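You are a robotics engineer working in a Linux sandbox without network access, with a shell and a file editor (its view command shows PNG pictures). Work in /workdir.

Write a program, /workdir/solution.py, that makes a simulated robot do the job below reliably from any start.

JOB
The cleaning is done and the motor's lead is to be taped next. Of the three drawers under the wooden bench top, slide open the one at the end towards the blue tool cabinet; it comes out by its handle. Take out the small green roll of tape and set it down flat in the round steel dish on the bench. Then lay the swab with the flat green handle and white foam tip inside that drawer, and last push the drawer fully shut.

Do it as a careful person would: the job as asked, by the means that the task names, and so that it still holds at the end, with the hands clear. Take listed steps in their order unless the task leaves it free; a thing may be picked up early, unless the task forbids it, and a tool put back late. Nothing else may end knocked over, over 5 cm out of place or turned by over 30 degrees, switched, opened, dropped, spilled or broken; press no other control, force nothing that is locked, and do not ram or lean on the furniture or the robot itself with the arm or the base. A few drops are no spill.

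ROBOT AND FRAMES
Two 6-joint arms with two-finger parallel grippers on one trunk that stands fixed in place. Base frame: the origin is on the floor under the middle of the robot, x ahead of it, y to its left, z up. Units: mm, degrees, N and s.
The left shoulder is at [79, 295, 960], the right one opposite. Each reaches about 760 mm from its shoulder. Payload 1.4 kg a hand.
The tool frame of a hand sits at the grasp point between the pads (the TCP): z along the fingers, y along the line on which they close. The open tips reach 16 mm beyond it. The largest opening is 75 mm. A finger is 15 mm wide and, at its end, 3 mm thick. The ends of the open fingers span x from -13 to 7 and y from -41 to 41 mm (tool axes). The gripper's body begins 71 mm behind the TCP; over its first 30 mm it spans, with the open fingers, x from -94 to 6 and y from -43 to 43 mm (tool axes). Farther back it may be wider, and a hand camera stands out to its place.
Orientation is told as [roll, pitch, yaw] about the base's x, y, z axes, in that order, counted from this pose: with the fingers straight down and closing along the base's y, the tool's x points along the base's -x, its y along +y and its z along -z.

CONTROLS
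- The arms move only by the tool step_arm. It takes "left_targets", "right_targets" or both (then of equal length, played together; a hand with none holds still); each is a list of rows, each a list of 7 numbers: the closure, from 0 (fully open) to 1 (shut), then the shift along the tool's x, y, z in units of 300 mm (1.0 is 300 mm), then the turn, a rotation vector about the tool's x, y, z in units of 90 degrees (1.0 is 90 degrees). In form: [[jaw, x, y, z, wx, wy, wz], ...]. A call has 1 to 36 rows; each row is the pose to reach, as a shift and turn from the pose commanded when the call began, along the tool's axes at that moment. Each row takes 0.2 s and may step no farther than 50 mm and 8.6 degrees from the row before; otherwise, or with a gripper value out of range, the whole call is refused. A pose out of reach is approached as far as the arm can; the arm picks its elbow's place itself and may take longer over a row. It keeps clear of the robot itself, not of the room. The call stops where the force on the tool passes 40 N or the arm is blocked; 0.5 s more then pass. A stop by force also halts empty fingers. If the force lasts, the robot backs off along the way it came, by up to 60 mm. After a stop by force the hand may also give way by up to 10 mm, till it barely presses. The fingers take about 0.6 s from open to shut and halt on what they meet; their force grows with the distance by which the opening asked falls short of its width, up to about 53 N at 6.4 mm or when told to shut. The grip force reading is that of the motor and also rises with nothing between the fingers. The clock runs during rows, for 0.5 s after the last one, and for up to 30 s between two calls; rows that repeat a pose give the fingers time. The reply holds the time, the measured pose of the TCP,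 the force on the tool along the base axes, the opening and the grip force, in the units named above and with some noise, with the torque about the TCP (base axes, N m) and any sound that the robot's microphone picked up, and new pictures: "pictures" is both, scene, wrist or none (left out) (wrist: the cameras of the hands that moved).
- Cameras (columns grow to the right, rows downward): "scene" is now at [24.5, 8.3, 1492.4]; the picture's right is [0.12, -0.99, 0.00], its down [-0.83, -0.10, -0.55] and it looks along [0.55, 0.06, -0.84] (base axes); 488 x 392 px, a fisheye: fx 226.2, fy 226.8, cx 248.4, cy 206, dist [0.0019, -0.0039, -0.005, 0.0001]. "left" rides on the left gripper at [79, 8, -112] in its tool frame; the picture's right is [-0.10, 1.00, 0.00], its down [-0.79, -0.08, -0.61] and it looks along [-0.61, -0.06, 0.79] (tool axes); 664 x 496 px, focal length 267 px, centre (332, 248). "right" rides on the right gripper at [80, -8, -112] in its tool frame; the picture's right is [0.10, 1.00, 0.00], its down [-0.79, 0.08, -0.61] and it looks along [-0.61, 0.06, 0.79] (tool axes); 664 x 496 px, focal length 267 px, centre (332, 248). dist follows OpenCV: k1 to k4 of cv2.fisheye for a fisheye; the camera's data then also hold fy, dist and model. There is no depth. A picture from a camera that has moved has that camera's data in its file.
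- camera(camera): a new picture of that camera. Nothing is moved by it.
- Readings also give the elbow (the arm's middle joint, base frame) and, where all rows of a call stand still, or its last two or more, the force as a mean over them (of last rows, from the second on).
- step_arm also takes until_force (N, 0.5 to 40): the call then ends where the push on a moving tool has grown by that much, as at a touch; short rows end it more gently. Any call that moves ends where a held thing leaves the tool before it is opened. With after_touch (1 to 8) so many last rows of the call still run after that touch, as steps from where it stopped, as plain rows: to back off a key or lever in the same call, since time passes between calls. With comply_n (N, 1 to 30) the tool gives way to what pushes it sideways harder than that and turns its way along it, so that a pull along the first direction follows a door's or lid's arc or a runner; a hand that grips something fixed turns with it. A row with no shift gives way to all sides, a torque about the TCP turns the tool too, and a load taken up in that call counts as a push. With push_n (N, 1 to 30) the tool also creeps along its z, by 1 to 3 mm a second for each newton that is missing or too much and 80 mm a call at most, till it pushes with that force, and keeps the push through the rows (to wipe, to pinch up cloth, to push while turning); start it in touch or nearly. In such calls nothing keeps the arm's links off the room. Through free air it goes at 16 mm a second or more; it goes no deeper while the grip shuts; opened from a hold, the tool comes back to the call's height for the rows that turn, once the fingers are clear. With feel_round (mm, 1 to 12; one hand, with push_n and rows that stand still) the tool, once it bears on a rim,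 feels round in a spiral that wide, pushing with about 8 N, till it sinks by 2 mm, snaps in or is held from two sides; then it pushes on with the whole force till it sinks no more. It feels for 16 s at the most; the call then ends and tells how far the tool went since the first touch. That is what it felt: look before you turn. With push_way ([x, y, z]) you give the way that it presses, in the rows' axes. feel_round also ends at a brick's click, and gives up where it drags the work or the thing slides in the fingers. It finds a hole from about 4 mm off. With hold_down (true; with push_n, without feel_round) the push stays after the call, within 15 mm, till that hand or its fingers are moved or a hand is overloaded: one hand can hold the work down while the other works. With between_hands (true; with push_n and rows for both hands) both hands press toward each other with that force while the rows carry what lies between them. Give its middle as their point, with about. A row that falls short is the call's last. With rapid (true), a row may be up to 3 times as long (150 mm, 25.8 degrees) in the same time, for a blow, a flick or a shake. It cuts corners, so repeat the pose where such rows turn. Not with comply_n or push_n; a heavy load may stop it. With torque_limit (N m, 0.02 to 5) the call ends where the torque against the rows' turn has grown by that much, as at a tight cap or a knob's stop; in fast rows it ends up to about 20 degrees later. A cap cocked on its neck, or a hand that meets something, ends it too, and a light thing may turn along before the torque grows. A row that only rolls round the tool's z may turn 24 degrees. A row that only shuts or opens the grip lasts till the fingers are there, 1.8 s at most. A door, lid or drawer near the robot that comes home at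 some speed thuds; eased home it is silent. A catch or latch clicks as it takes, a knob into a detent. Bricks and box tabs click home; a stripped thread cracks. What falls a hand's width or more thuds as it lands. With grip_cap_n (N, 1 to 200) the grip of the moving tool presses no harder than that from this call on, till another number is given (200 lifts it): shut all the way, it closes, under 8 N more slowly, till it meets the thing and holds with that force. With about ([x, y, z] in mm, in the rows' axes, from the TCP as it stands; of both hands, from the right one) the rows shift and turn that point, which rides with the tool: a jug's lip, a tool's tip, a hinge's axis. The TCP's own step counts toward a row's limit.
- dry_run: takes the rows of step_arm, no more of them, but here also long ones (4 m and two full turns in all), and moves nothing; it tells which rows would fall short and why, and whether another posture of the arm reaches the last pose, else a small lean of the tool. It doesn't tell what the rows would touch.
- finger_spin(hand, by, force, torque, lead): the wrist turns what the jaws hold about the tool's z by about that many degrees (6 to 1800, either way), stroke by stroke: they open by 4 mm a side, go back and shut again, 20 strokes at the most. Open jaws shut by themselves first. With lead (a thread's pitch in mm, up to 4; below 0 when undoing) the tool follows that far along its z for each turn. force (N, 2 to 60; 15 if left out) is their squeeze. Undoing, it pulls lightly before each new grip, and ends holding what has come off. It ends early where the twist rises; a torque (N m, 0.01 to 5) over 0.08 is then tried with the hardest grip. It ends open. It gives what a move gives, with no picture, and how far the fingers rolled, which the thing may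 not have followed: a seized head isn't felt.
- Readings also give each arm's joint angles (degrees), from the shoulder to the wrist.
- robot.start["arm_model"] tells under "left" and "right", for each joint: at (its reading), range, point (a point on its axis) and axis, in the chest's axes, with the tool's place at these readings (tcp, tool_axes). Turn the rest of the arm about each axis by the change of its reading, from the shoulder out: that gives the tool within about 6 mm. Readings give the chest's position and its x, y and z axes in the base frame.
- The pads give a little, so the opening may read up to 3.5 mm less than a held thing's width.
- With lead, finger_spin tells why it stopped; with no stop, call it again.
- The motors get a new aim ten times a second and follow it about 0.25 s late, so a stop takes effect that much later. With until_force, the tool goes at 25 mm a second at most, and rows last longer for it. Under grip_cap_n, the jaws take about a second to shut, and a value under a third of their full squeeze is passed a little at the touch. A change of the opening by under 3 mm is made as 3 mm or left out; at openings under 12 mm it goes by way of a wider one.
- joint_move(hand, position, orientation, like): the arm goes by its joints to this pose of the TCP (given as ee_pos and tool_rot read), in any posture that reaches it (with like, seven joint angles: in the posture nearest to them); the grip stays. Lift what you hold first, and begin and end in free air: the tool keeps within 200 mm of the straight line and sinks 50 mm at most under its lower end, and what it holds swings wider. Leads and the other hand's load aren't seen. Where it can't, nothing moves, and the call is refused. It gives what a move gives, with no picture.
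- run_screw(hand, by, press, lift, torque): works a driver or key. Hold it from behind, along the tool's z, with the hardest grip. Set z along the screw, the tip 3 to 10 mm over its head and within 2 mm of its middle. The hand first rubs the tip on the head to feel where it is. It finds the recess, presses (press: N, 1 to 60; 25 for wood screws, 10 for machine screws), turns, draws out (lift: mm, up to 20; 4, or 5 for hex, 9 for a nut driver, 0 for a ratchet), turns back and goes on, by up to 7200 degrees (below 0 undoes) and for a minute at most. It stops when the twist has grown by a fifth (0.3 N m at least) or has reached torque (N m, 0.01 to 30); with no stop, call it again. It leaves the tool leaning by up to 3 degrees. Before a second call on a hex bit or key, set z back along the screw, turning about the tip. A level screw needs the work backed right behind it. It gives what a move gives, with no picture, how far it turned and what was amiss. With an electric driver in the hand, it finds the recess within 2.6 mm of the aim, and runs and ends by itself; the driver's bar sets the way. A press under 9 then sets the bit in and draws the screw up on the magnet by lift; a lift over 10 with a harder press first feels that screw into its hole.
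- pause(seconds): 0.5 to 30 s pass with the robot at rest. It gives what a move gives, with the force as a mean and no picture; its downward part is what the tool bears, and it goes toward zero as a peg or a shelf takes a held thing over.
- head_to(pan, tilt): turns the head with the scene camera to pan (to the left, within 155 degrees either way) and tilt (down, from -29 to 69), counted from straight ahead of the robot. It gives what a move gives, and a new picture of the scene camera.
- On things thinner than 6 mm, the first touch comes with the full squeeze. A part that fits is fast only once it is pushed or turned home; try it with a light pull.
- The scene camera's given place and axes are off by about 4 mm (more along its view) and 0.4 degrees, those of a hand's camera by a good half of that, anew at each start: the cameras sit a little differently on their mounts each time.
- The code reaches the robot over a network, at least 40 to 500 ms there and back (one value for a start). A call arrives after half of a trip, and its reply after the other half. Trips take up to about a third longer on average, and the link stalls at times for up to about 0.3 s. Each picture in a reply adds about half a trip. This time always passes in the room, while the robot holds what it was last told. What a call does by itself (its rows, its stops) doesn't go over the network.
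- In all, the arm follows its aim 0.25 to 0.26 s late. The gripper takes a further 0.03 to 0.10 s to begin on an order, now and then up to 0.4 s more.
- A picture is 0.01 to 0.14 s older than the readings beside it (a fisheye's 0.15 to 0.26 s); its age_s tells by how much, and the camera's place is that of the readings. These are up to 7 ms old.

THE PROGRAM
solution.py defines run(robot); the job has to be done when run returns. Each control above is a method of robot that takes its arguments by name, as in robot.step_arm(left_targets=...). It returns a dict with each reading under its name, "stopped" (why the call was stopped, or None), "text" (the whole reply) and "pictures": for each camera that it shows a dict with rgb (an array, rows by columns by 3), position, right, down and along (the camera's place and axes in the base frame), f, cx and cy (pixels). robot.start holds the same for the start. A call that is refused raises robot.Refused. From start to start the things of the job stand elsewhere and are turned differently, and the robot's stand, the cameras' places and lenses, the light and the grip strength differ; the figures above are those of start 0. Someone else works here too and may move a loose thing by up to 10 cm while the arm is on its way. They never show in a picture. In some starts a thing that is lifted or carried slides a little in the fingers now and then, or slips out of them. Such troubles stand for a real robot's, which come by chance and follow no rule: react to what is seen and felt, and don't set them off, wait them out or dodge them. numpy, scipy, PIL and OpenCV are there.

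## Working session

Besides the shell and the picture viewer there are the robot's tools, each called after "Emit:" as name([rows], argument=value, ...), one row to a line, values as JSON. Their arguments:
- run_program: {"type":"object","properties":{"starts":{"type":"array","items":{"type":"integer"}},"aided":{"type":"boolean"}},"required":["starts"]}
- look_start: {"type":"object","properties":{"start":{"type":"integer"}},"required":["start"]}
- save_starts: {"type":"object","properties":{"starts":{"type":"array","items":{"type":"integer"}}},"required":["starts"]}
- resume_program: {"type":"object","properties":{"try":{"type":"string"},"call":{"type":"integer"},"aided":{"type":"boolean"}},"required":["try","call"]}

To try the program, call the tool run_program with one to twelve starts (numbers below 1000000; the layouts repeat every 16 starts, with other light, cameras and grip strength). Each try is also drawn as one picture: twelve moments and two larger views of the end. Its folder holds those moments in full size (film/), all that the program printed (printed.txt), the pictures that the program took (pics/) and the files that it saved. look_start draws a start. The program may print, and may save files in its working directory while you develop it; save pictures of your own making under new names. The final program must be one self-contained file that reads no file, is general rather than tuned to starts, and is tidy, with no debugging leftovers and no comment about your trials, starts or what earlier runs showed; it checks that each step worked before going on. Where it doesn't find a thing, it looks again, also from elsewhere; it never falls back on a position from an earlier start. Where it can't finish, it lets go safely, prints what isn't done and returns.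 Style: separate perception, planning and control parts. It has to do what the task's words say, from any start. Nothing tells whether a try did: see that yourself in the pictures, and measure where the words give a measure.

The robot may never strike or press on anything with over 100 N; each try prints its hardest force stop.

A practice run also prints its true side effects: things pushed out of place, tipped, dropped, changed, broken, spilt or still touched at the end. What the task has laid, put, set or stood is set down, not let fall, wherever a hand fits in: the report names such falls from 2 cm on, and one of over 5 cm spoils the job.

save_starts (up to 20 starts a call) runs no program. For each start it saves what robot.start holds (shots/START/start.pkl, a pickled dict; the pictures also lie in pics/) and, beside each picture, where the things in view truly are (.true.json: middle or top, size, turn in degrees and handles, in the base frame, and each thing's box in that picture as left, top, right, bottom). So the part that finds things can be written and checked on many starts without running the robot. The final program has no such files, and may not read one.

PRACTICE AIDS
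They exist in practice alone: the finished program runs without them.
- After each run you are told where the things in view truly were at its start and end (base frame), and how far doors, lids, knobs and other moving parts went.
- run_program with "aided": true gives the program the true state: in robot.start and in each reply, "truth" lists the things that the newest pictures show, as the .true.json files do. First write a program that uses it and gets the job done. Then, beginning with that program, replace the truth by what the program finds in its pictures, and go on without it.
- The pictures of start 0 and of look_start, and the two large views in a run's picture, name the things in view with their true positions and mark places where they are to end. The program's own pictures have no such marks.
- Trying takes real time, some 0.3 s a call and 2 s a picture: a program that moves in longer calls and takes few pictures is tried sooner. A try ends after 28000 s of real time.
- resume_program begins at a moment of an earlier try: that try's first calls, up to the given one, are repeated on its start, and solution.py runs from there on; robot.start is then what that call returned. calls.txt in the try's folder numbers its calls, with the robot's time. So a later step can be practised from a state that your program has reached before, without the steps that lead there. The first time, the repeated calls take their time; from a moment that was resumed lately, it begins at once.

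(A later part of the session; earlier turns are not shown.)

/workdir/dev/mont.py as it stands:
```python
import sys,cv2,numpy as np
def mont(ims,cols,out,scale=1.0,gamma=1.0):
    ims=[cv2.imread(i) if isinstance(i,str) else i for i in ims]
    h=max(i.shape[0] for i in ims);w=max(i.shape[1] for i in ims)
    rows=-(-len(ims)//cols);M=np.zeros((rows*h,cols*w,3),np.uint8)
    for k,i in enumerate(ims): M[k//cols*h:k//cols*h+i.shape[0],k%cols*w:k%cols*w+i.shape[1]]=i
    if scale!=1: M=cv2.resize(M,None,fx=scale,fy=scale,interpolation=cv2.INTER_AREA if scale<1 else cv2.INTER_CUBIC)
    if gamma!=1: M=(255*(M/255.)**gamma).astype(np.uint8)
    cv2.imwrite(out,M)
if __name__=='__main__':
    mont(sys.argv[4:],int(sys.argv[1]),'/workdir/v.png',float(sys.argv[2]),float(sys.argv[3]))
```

View /workdir/v.png

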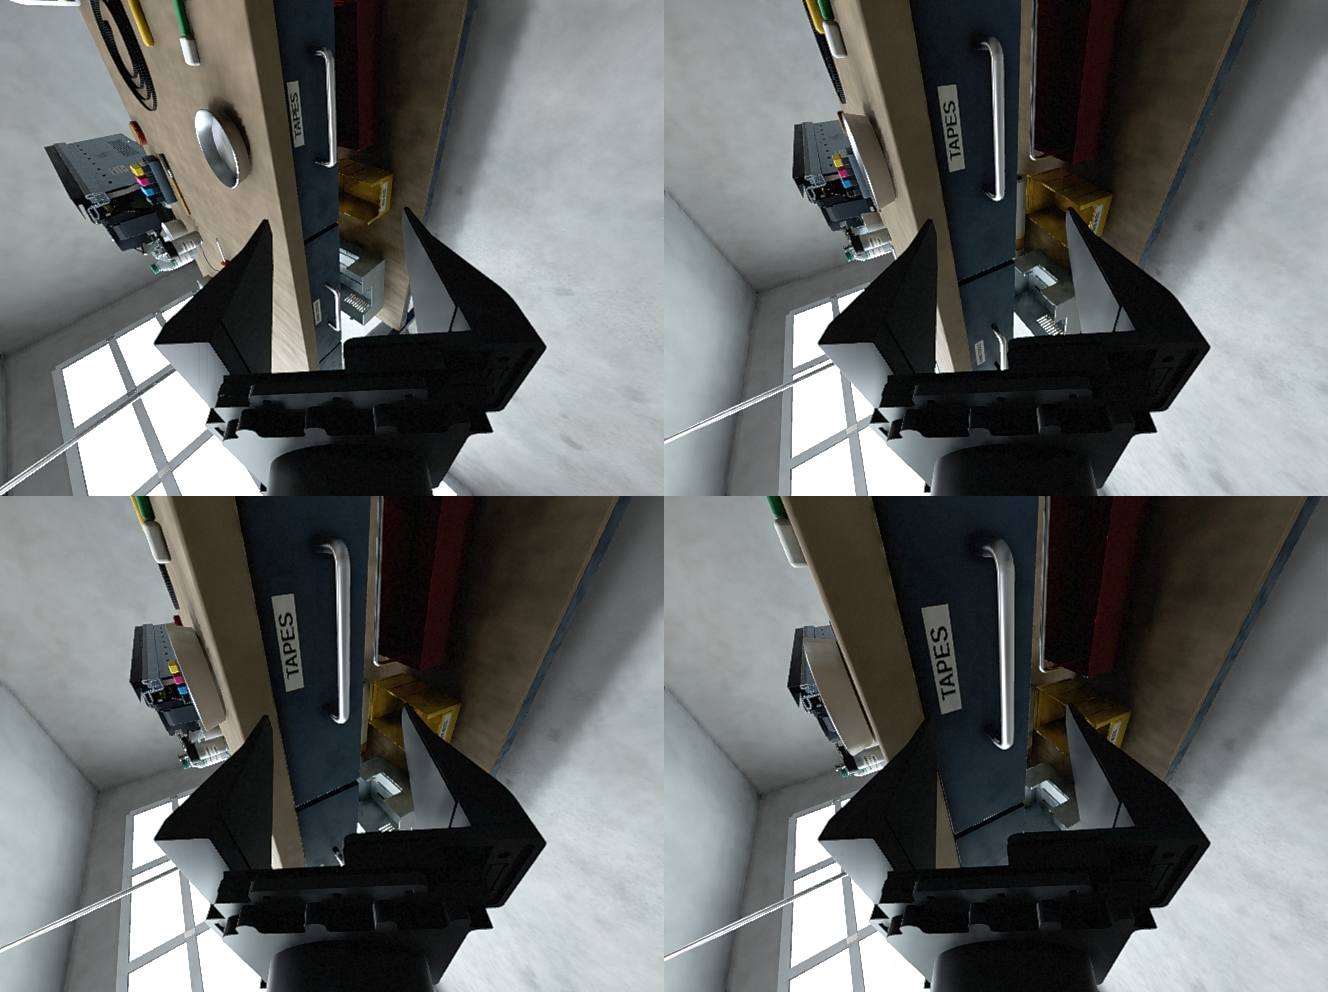

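View /workdir/runs/004_start2/film.png

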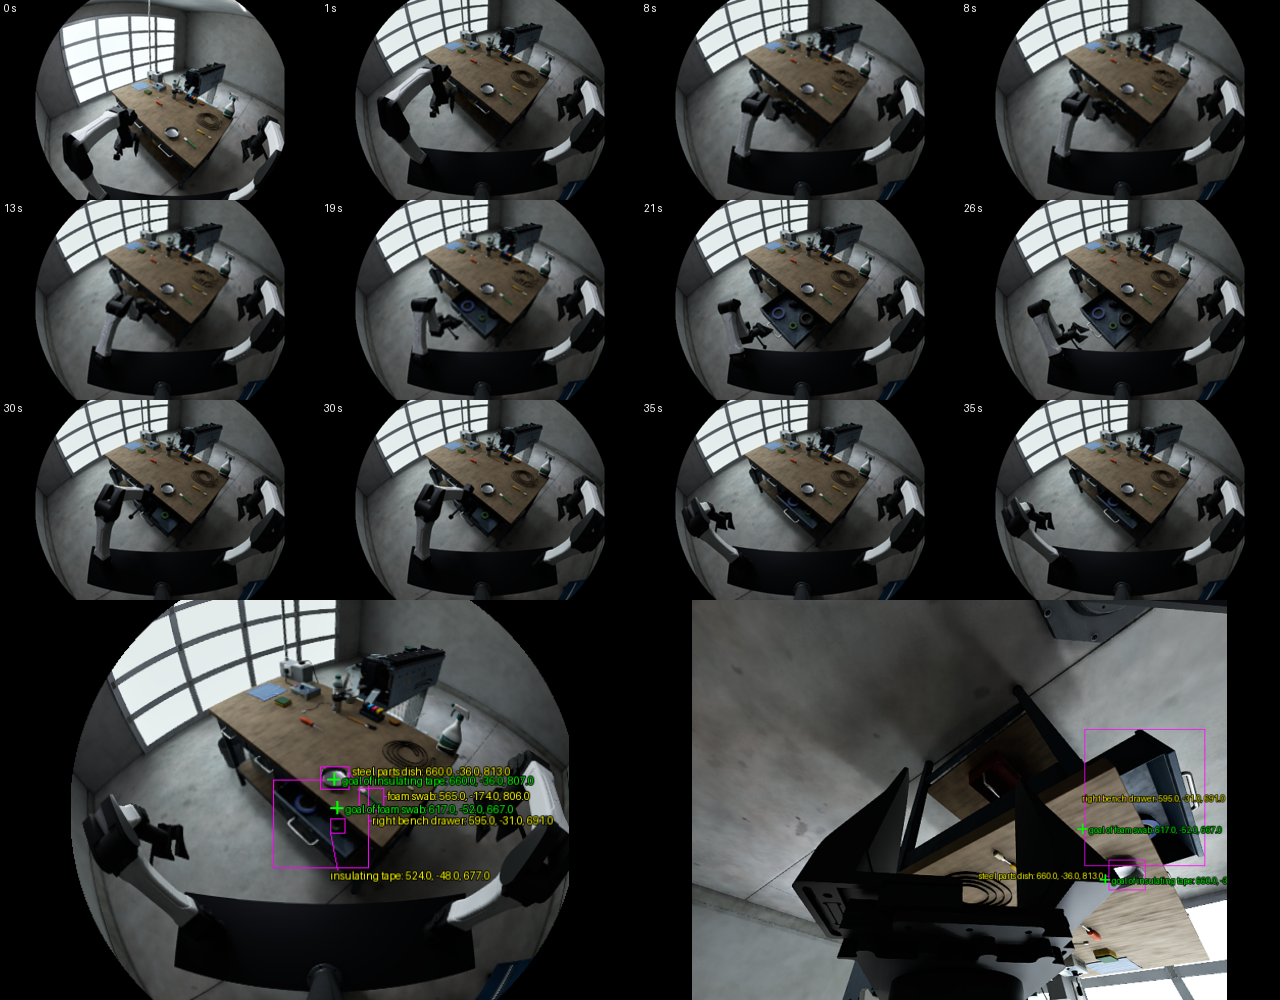

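```bash
cd /workdir; python3 dev/mont.py 3 1 0.7 runs/004_start2/pics/{004,006,007,013,016,017}_left.png; python3 -c "
import pickle,cv2,numpy as np
L=pickle.load(open('runs/004_start2/log.pkl','rb'))
for t,r in L:
    if r.get('time_s',0)>25 and r['time_s']<31: print([l for l in r['text'].split('\n') if not l.startswith('right')],'\n')
im=cv2.imread('runs/004_start2/pics/016_scene.png')[120:340,120:360]
cv2.imwrite('v2.png',(255*(cv2.resize(im,None,fx=4,fy=4,interpolation=cv2.INTER_CUBIC)/255.)**0.6).astype(np.uint8))
"
```

```text
['time_s: 25.9', 'left_ee_pos: [306.5, 255.1, 721.9]', 'left_tool_rot: [-59.6, 0.0, 45.2]', 'left_wrist_force: [-0.5, -2.0, -2.6]', 'left_ft_torque: [0.02, -0.03, 0.04]', 'left_opening: 74.9', 'left_finger_force: 0.0', 'left_joint angles: [-26.5, 54.9, 0.0, 156.2, -59.7, 35.2, 33.7]', 'left_elbow: [271.1, 404.9, 1112.0]', "left hand out of reach, approached as far as the arm can: row 1 (row 1: the arm would meet the robot's body; short by 27.0 mm and 2.0 degrees)", "left joints allow a turn about the tool's z of: [80.0, 0.0]", 'chest position: [0.2, -0.0, 960.0]', 'chest axes: [[1.0, 0.0, 0.0], [0.0, 1.0, 0.0], [0.0, 0.0, 1.0]]', 'head pan, tilt: [0.1, 55.0]'] 

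['time_s: 30.0', 'left_ee_pos: [455.1, 119.9, 768.1]', 'left_tool_rot: [1.5, -12.4, -44.1]', 'left_wrist_force: [-2.5, 4.6, 2.0]', 'left_mean force: [-3.0, 5.05, 3.17]', 'left_ft_torque: [-0.07, 0.12, -0.03]', 'left_opening: 74.5', 'left_finger_force: 0.0', 'left_joint angles: [25.4, 45.7, 0.0, 89.6, 32.5, 87.4, -18.4]', 'left_elbow: [249.0, 209.9, 1144.2]', "left joints allow a turn about the tool's z of: [100.0, -140.0]", 'chest position: [0.2, 0.1, 960.0]', 'chest axes: [[1.0, 0.0, 0.0], [0.0, 1.0, -0.0001], [0.0, 0.0001, 1.0]]', 'head pan, tilt: [0.1, 55.0]'] 
```

View /workdir/v.png

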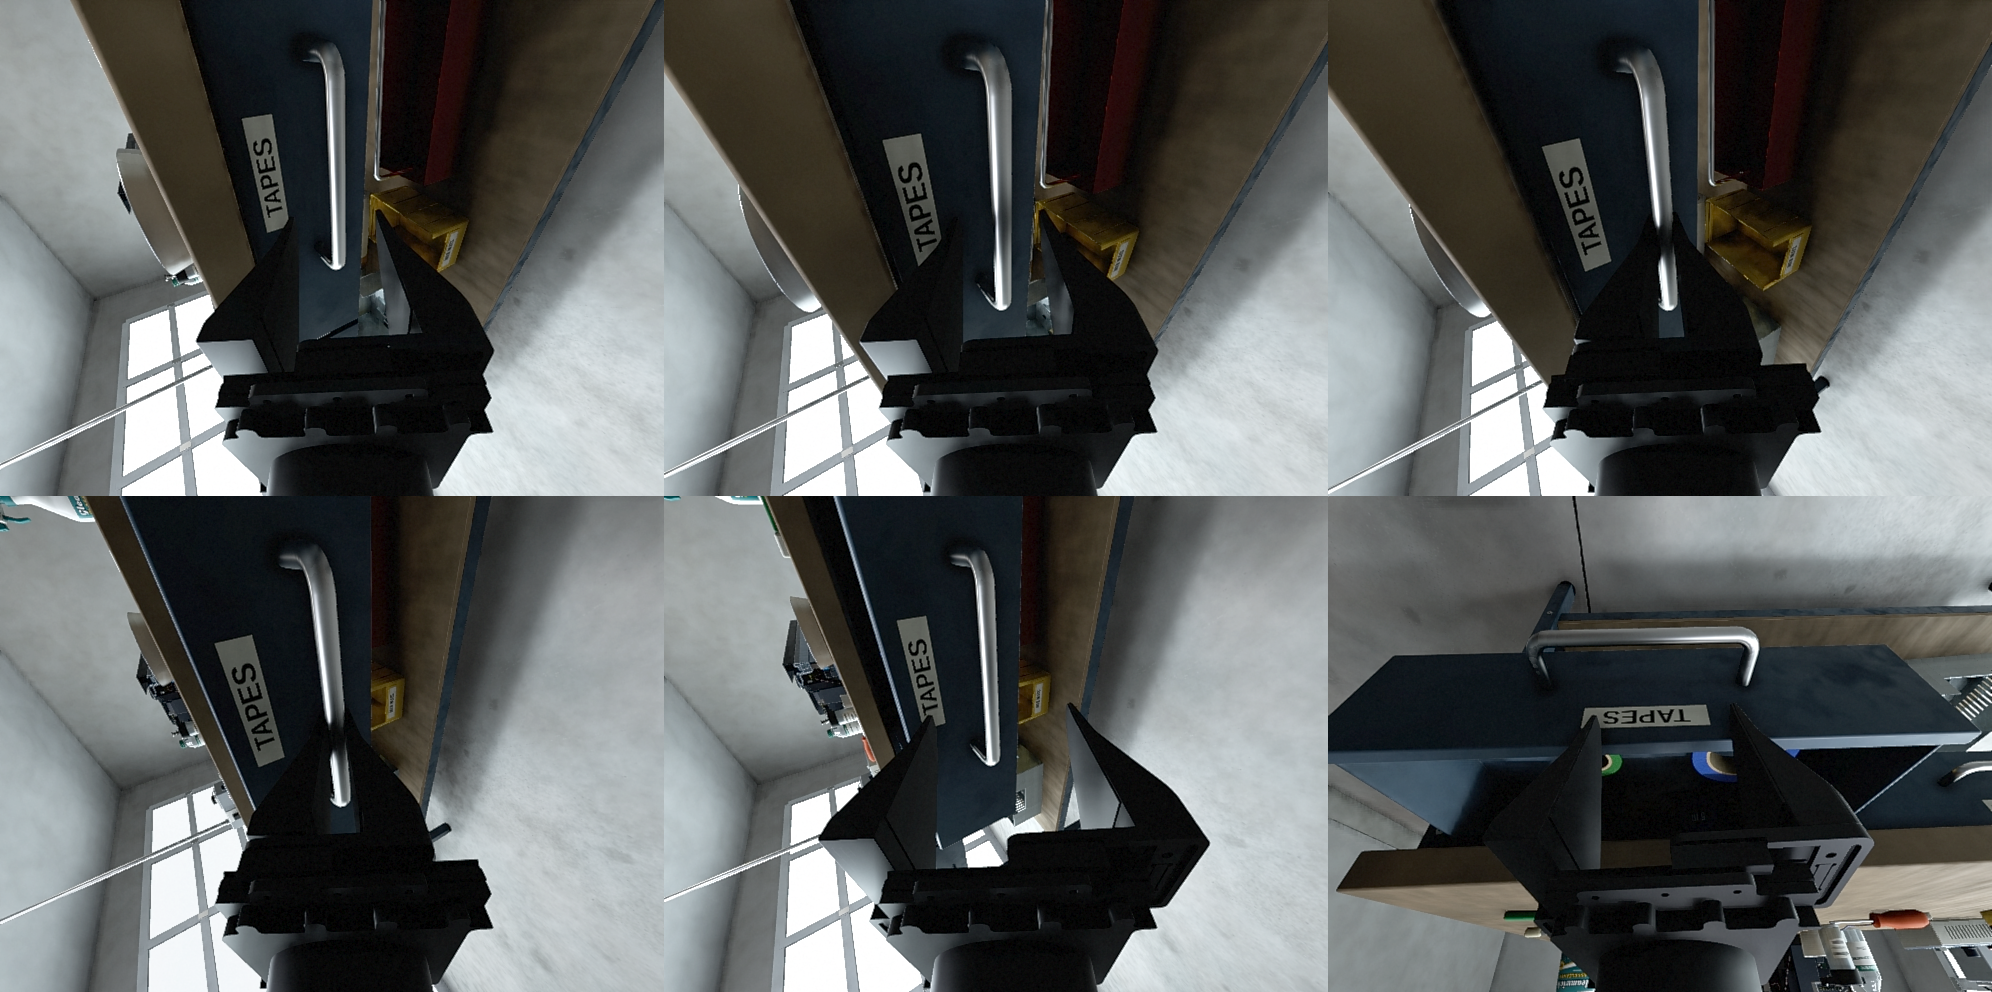

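View /workdir/v2.png

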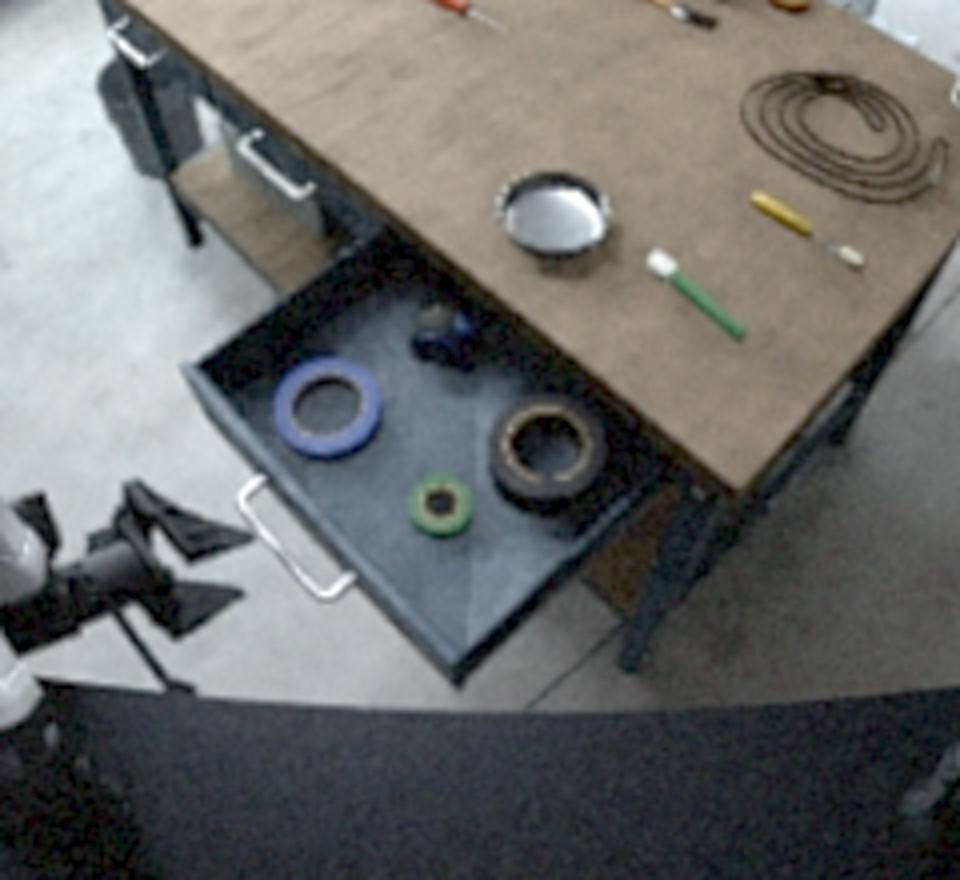

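```bash
cd /workdir; cat > dev/cam.py <<'EOF'
import numpy as np, cv2, json, pickle
class Cam:
    def __init__(s,p):
        s.rgb=p.get('rgb');s.pos=np.array(p['position'],float)
        R=np.array([p['right'],p['down'],p['along']],float).T
        u,_,v=np.linalg.svd(R);s.R=u@v
        s.f=np.array([p['f'],p.get('fy',p['f'])]);s.c=np.array([p['cx'],p['cy']]);s.k=np.array(p['dist']) if p.get('model')=='fisheye' else None
    def proj(s,P):
        q=(np.asarray(P,float)-s.pos)@s.R
        if s.k is None: return q[...,:2]/q[...,2:]*s.f+s.c
        r=np.hypot(q[...,0],q[...,1]);t=np.arctan2(r,q[...,2])
        td=t*(1+s.k[0]*t**2+s.k[1]*t**4+s.k[2]*t**6+s.k[3]*t**8)
        return q[...,:2]*(td/np.maximum(r,1e-9))[...,None]*s.f+s.c
    def ray(s,uv):
        m=(np.asarray(uv,float)-s.c)/s.f
        if s.k is None: d=np.concatenate([m,np.ones_like(m[...,:1])],-1)
        else:
            td=np.linalg.norm(m,axis=-1);t=td.copy()
            for _ in range(8): t=td/(1+s.k[0]*t**2+s.k[1]*t**4+s.k[2]*t**6+s.k[3]*t**8)
            d=np.concatenate([m*(np.sin(t)/np.maximum(td,1e-9))[...,None],np.cos(t)[...,None]],-1)
        d=d@s.R.T
        return d/np.linalg.norm(d,axis=-1,keepdims=True)
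    def hit(s,uv,z):
        d=s.ray(uv);return s.pos+d*((z-s.pos[2])/d[...,2])[...,None]
def load(path):
    p=json.load(open(path+'.json'));p['rgb']=cv2.imread(path+'.png')[...,::-1];return Cam(p)
def top(c,o,ex,ey,xr,yr,z,res):
    X,Y=np.meshgrid(np.arange(*xr,res),np.arange(yr[1],yr[0],-res))
    P=np.array([o[0],o[1],z])+X[...,None]*ex+Y[...,None]*ey
    uv=c.proj(P).astype(np.float32)
    return cv2.remap(np.ascontiguousarray(c.rgb[...,::-1]),uv[...,0],uv[...,1],cv2.INTER_CUBIC)
def grid(im,xr,yr,res,step=100,gamma=0.6):
    im=(255*(im/255.)**gamma).astype(np.uint8)
    for x in range(int(np.ceil(xr[0]/step))*step,xr[1],step):
        px=int((x-xr[0])/res);im[::4,px]=(0,255,255);cv2.putText(im,str(x),(px+2,12),0,0.4,(0,255,255))
    for y in range(int(np.ceil(yr[0]/step))*step,yr[1],step):
        py=min(int((yr[1]-y)/res),im.shape[0]-1);im[py,::4]=(0,255,255);cv2.putText(im,str(y),(2,py-2),0,0.4,(0,255,255))
    return im
EOF
cat > dev/t1.py <<'EOF'
import sys;sys.path.insert(0,'dev')
from cam import *;from mont import mont
c=load('shots/7/pics/000_scene')
a=grid(top(c,(0,0),np.array([0,-1,0]),np.array([1,0,0]),(-500,500),(-200,400),870,1.5),(-500,500),(-200,400),1.5)
c=load('runs/004_start2/pics/016_scene')
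ax=np.array([-1,1,0])/2**.5;u=np.array([-1,-1,0])/2**.5
h=np.array([545,19,0])
ims=[a]
for z in [800,750,668]:
    ims.append(grid(top(c,h,u,-ax,(-330,340),(-330,100),z,1),(-330,340),(-330,100),1))
mont(ims,2,'v.png')
EOF
python3 dev/t1.py
```

```text
(no output)
```

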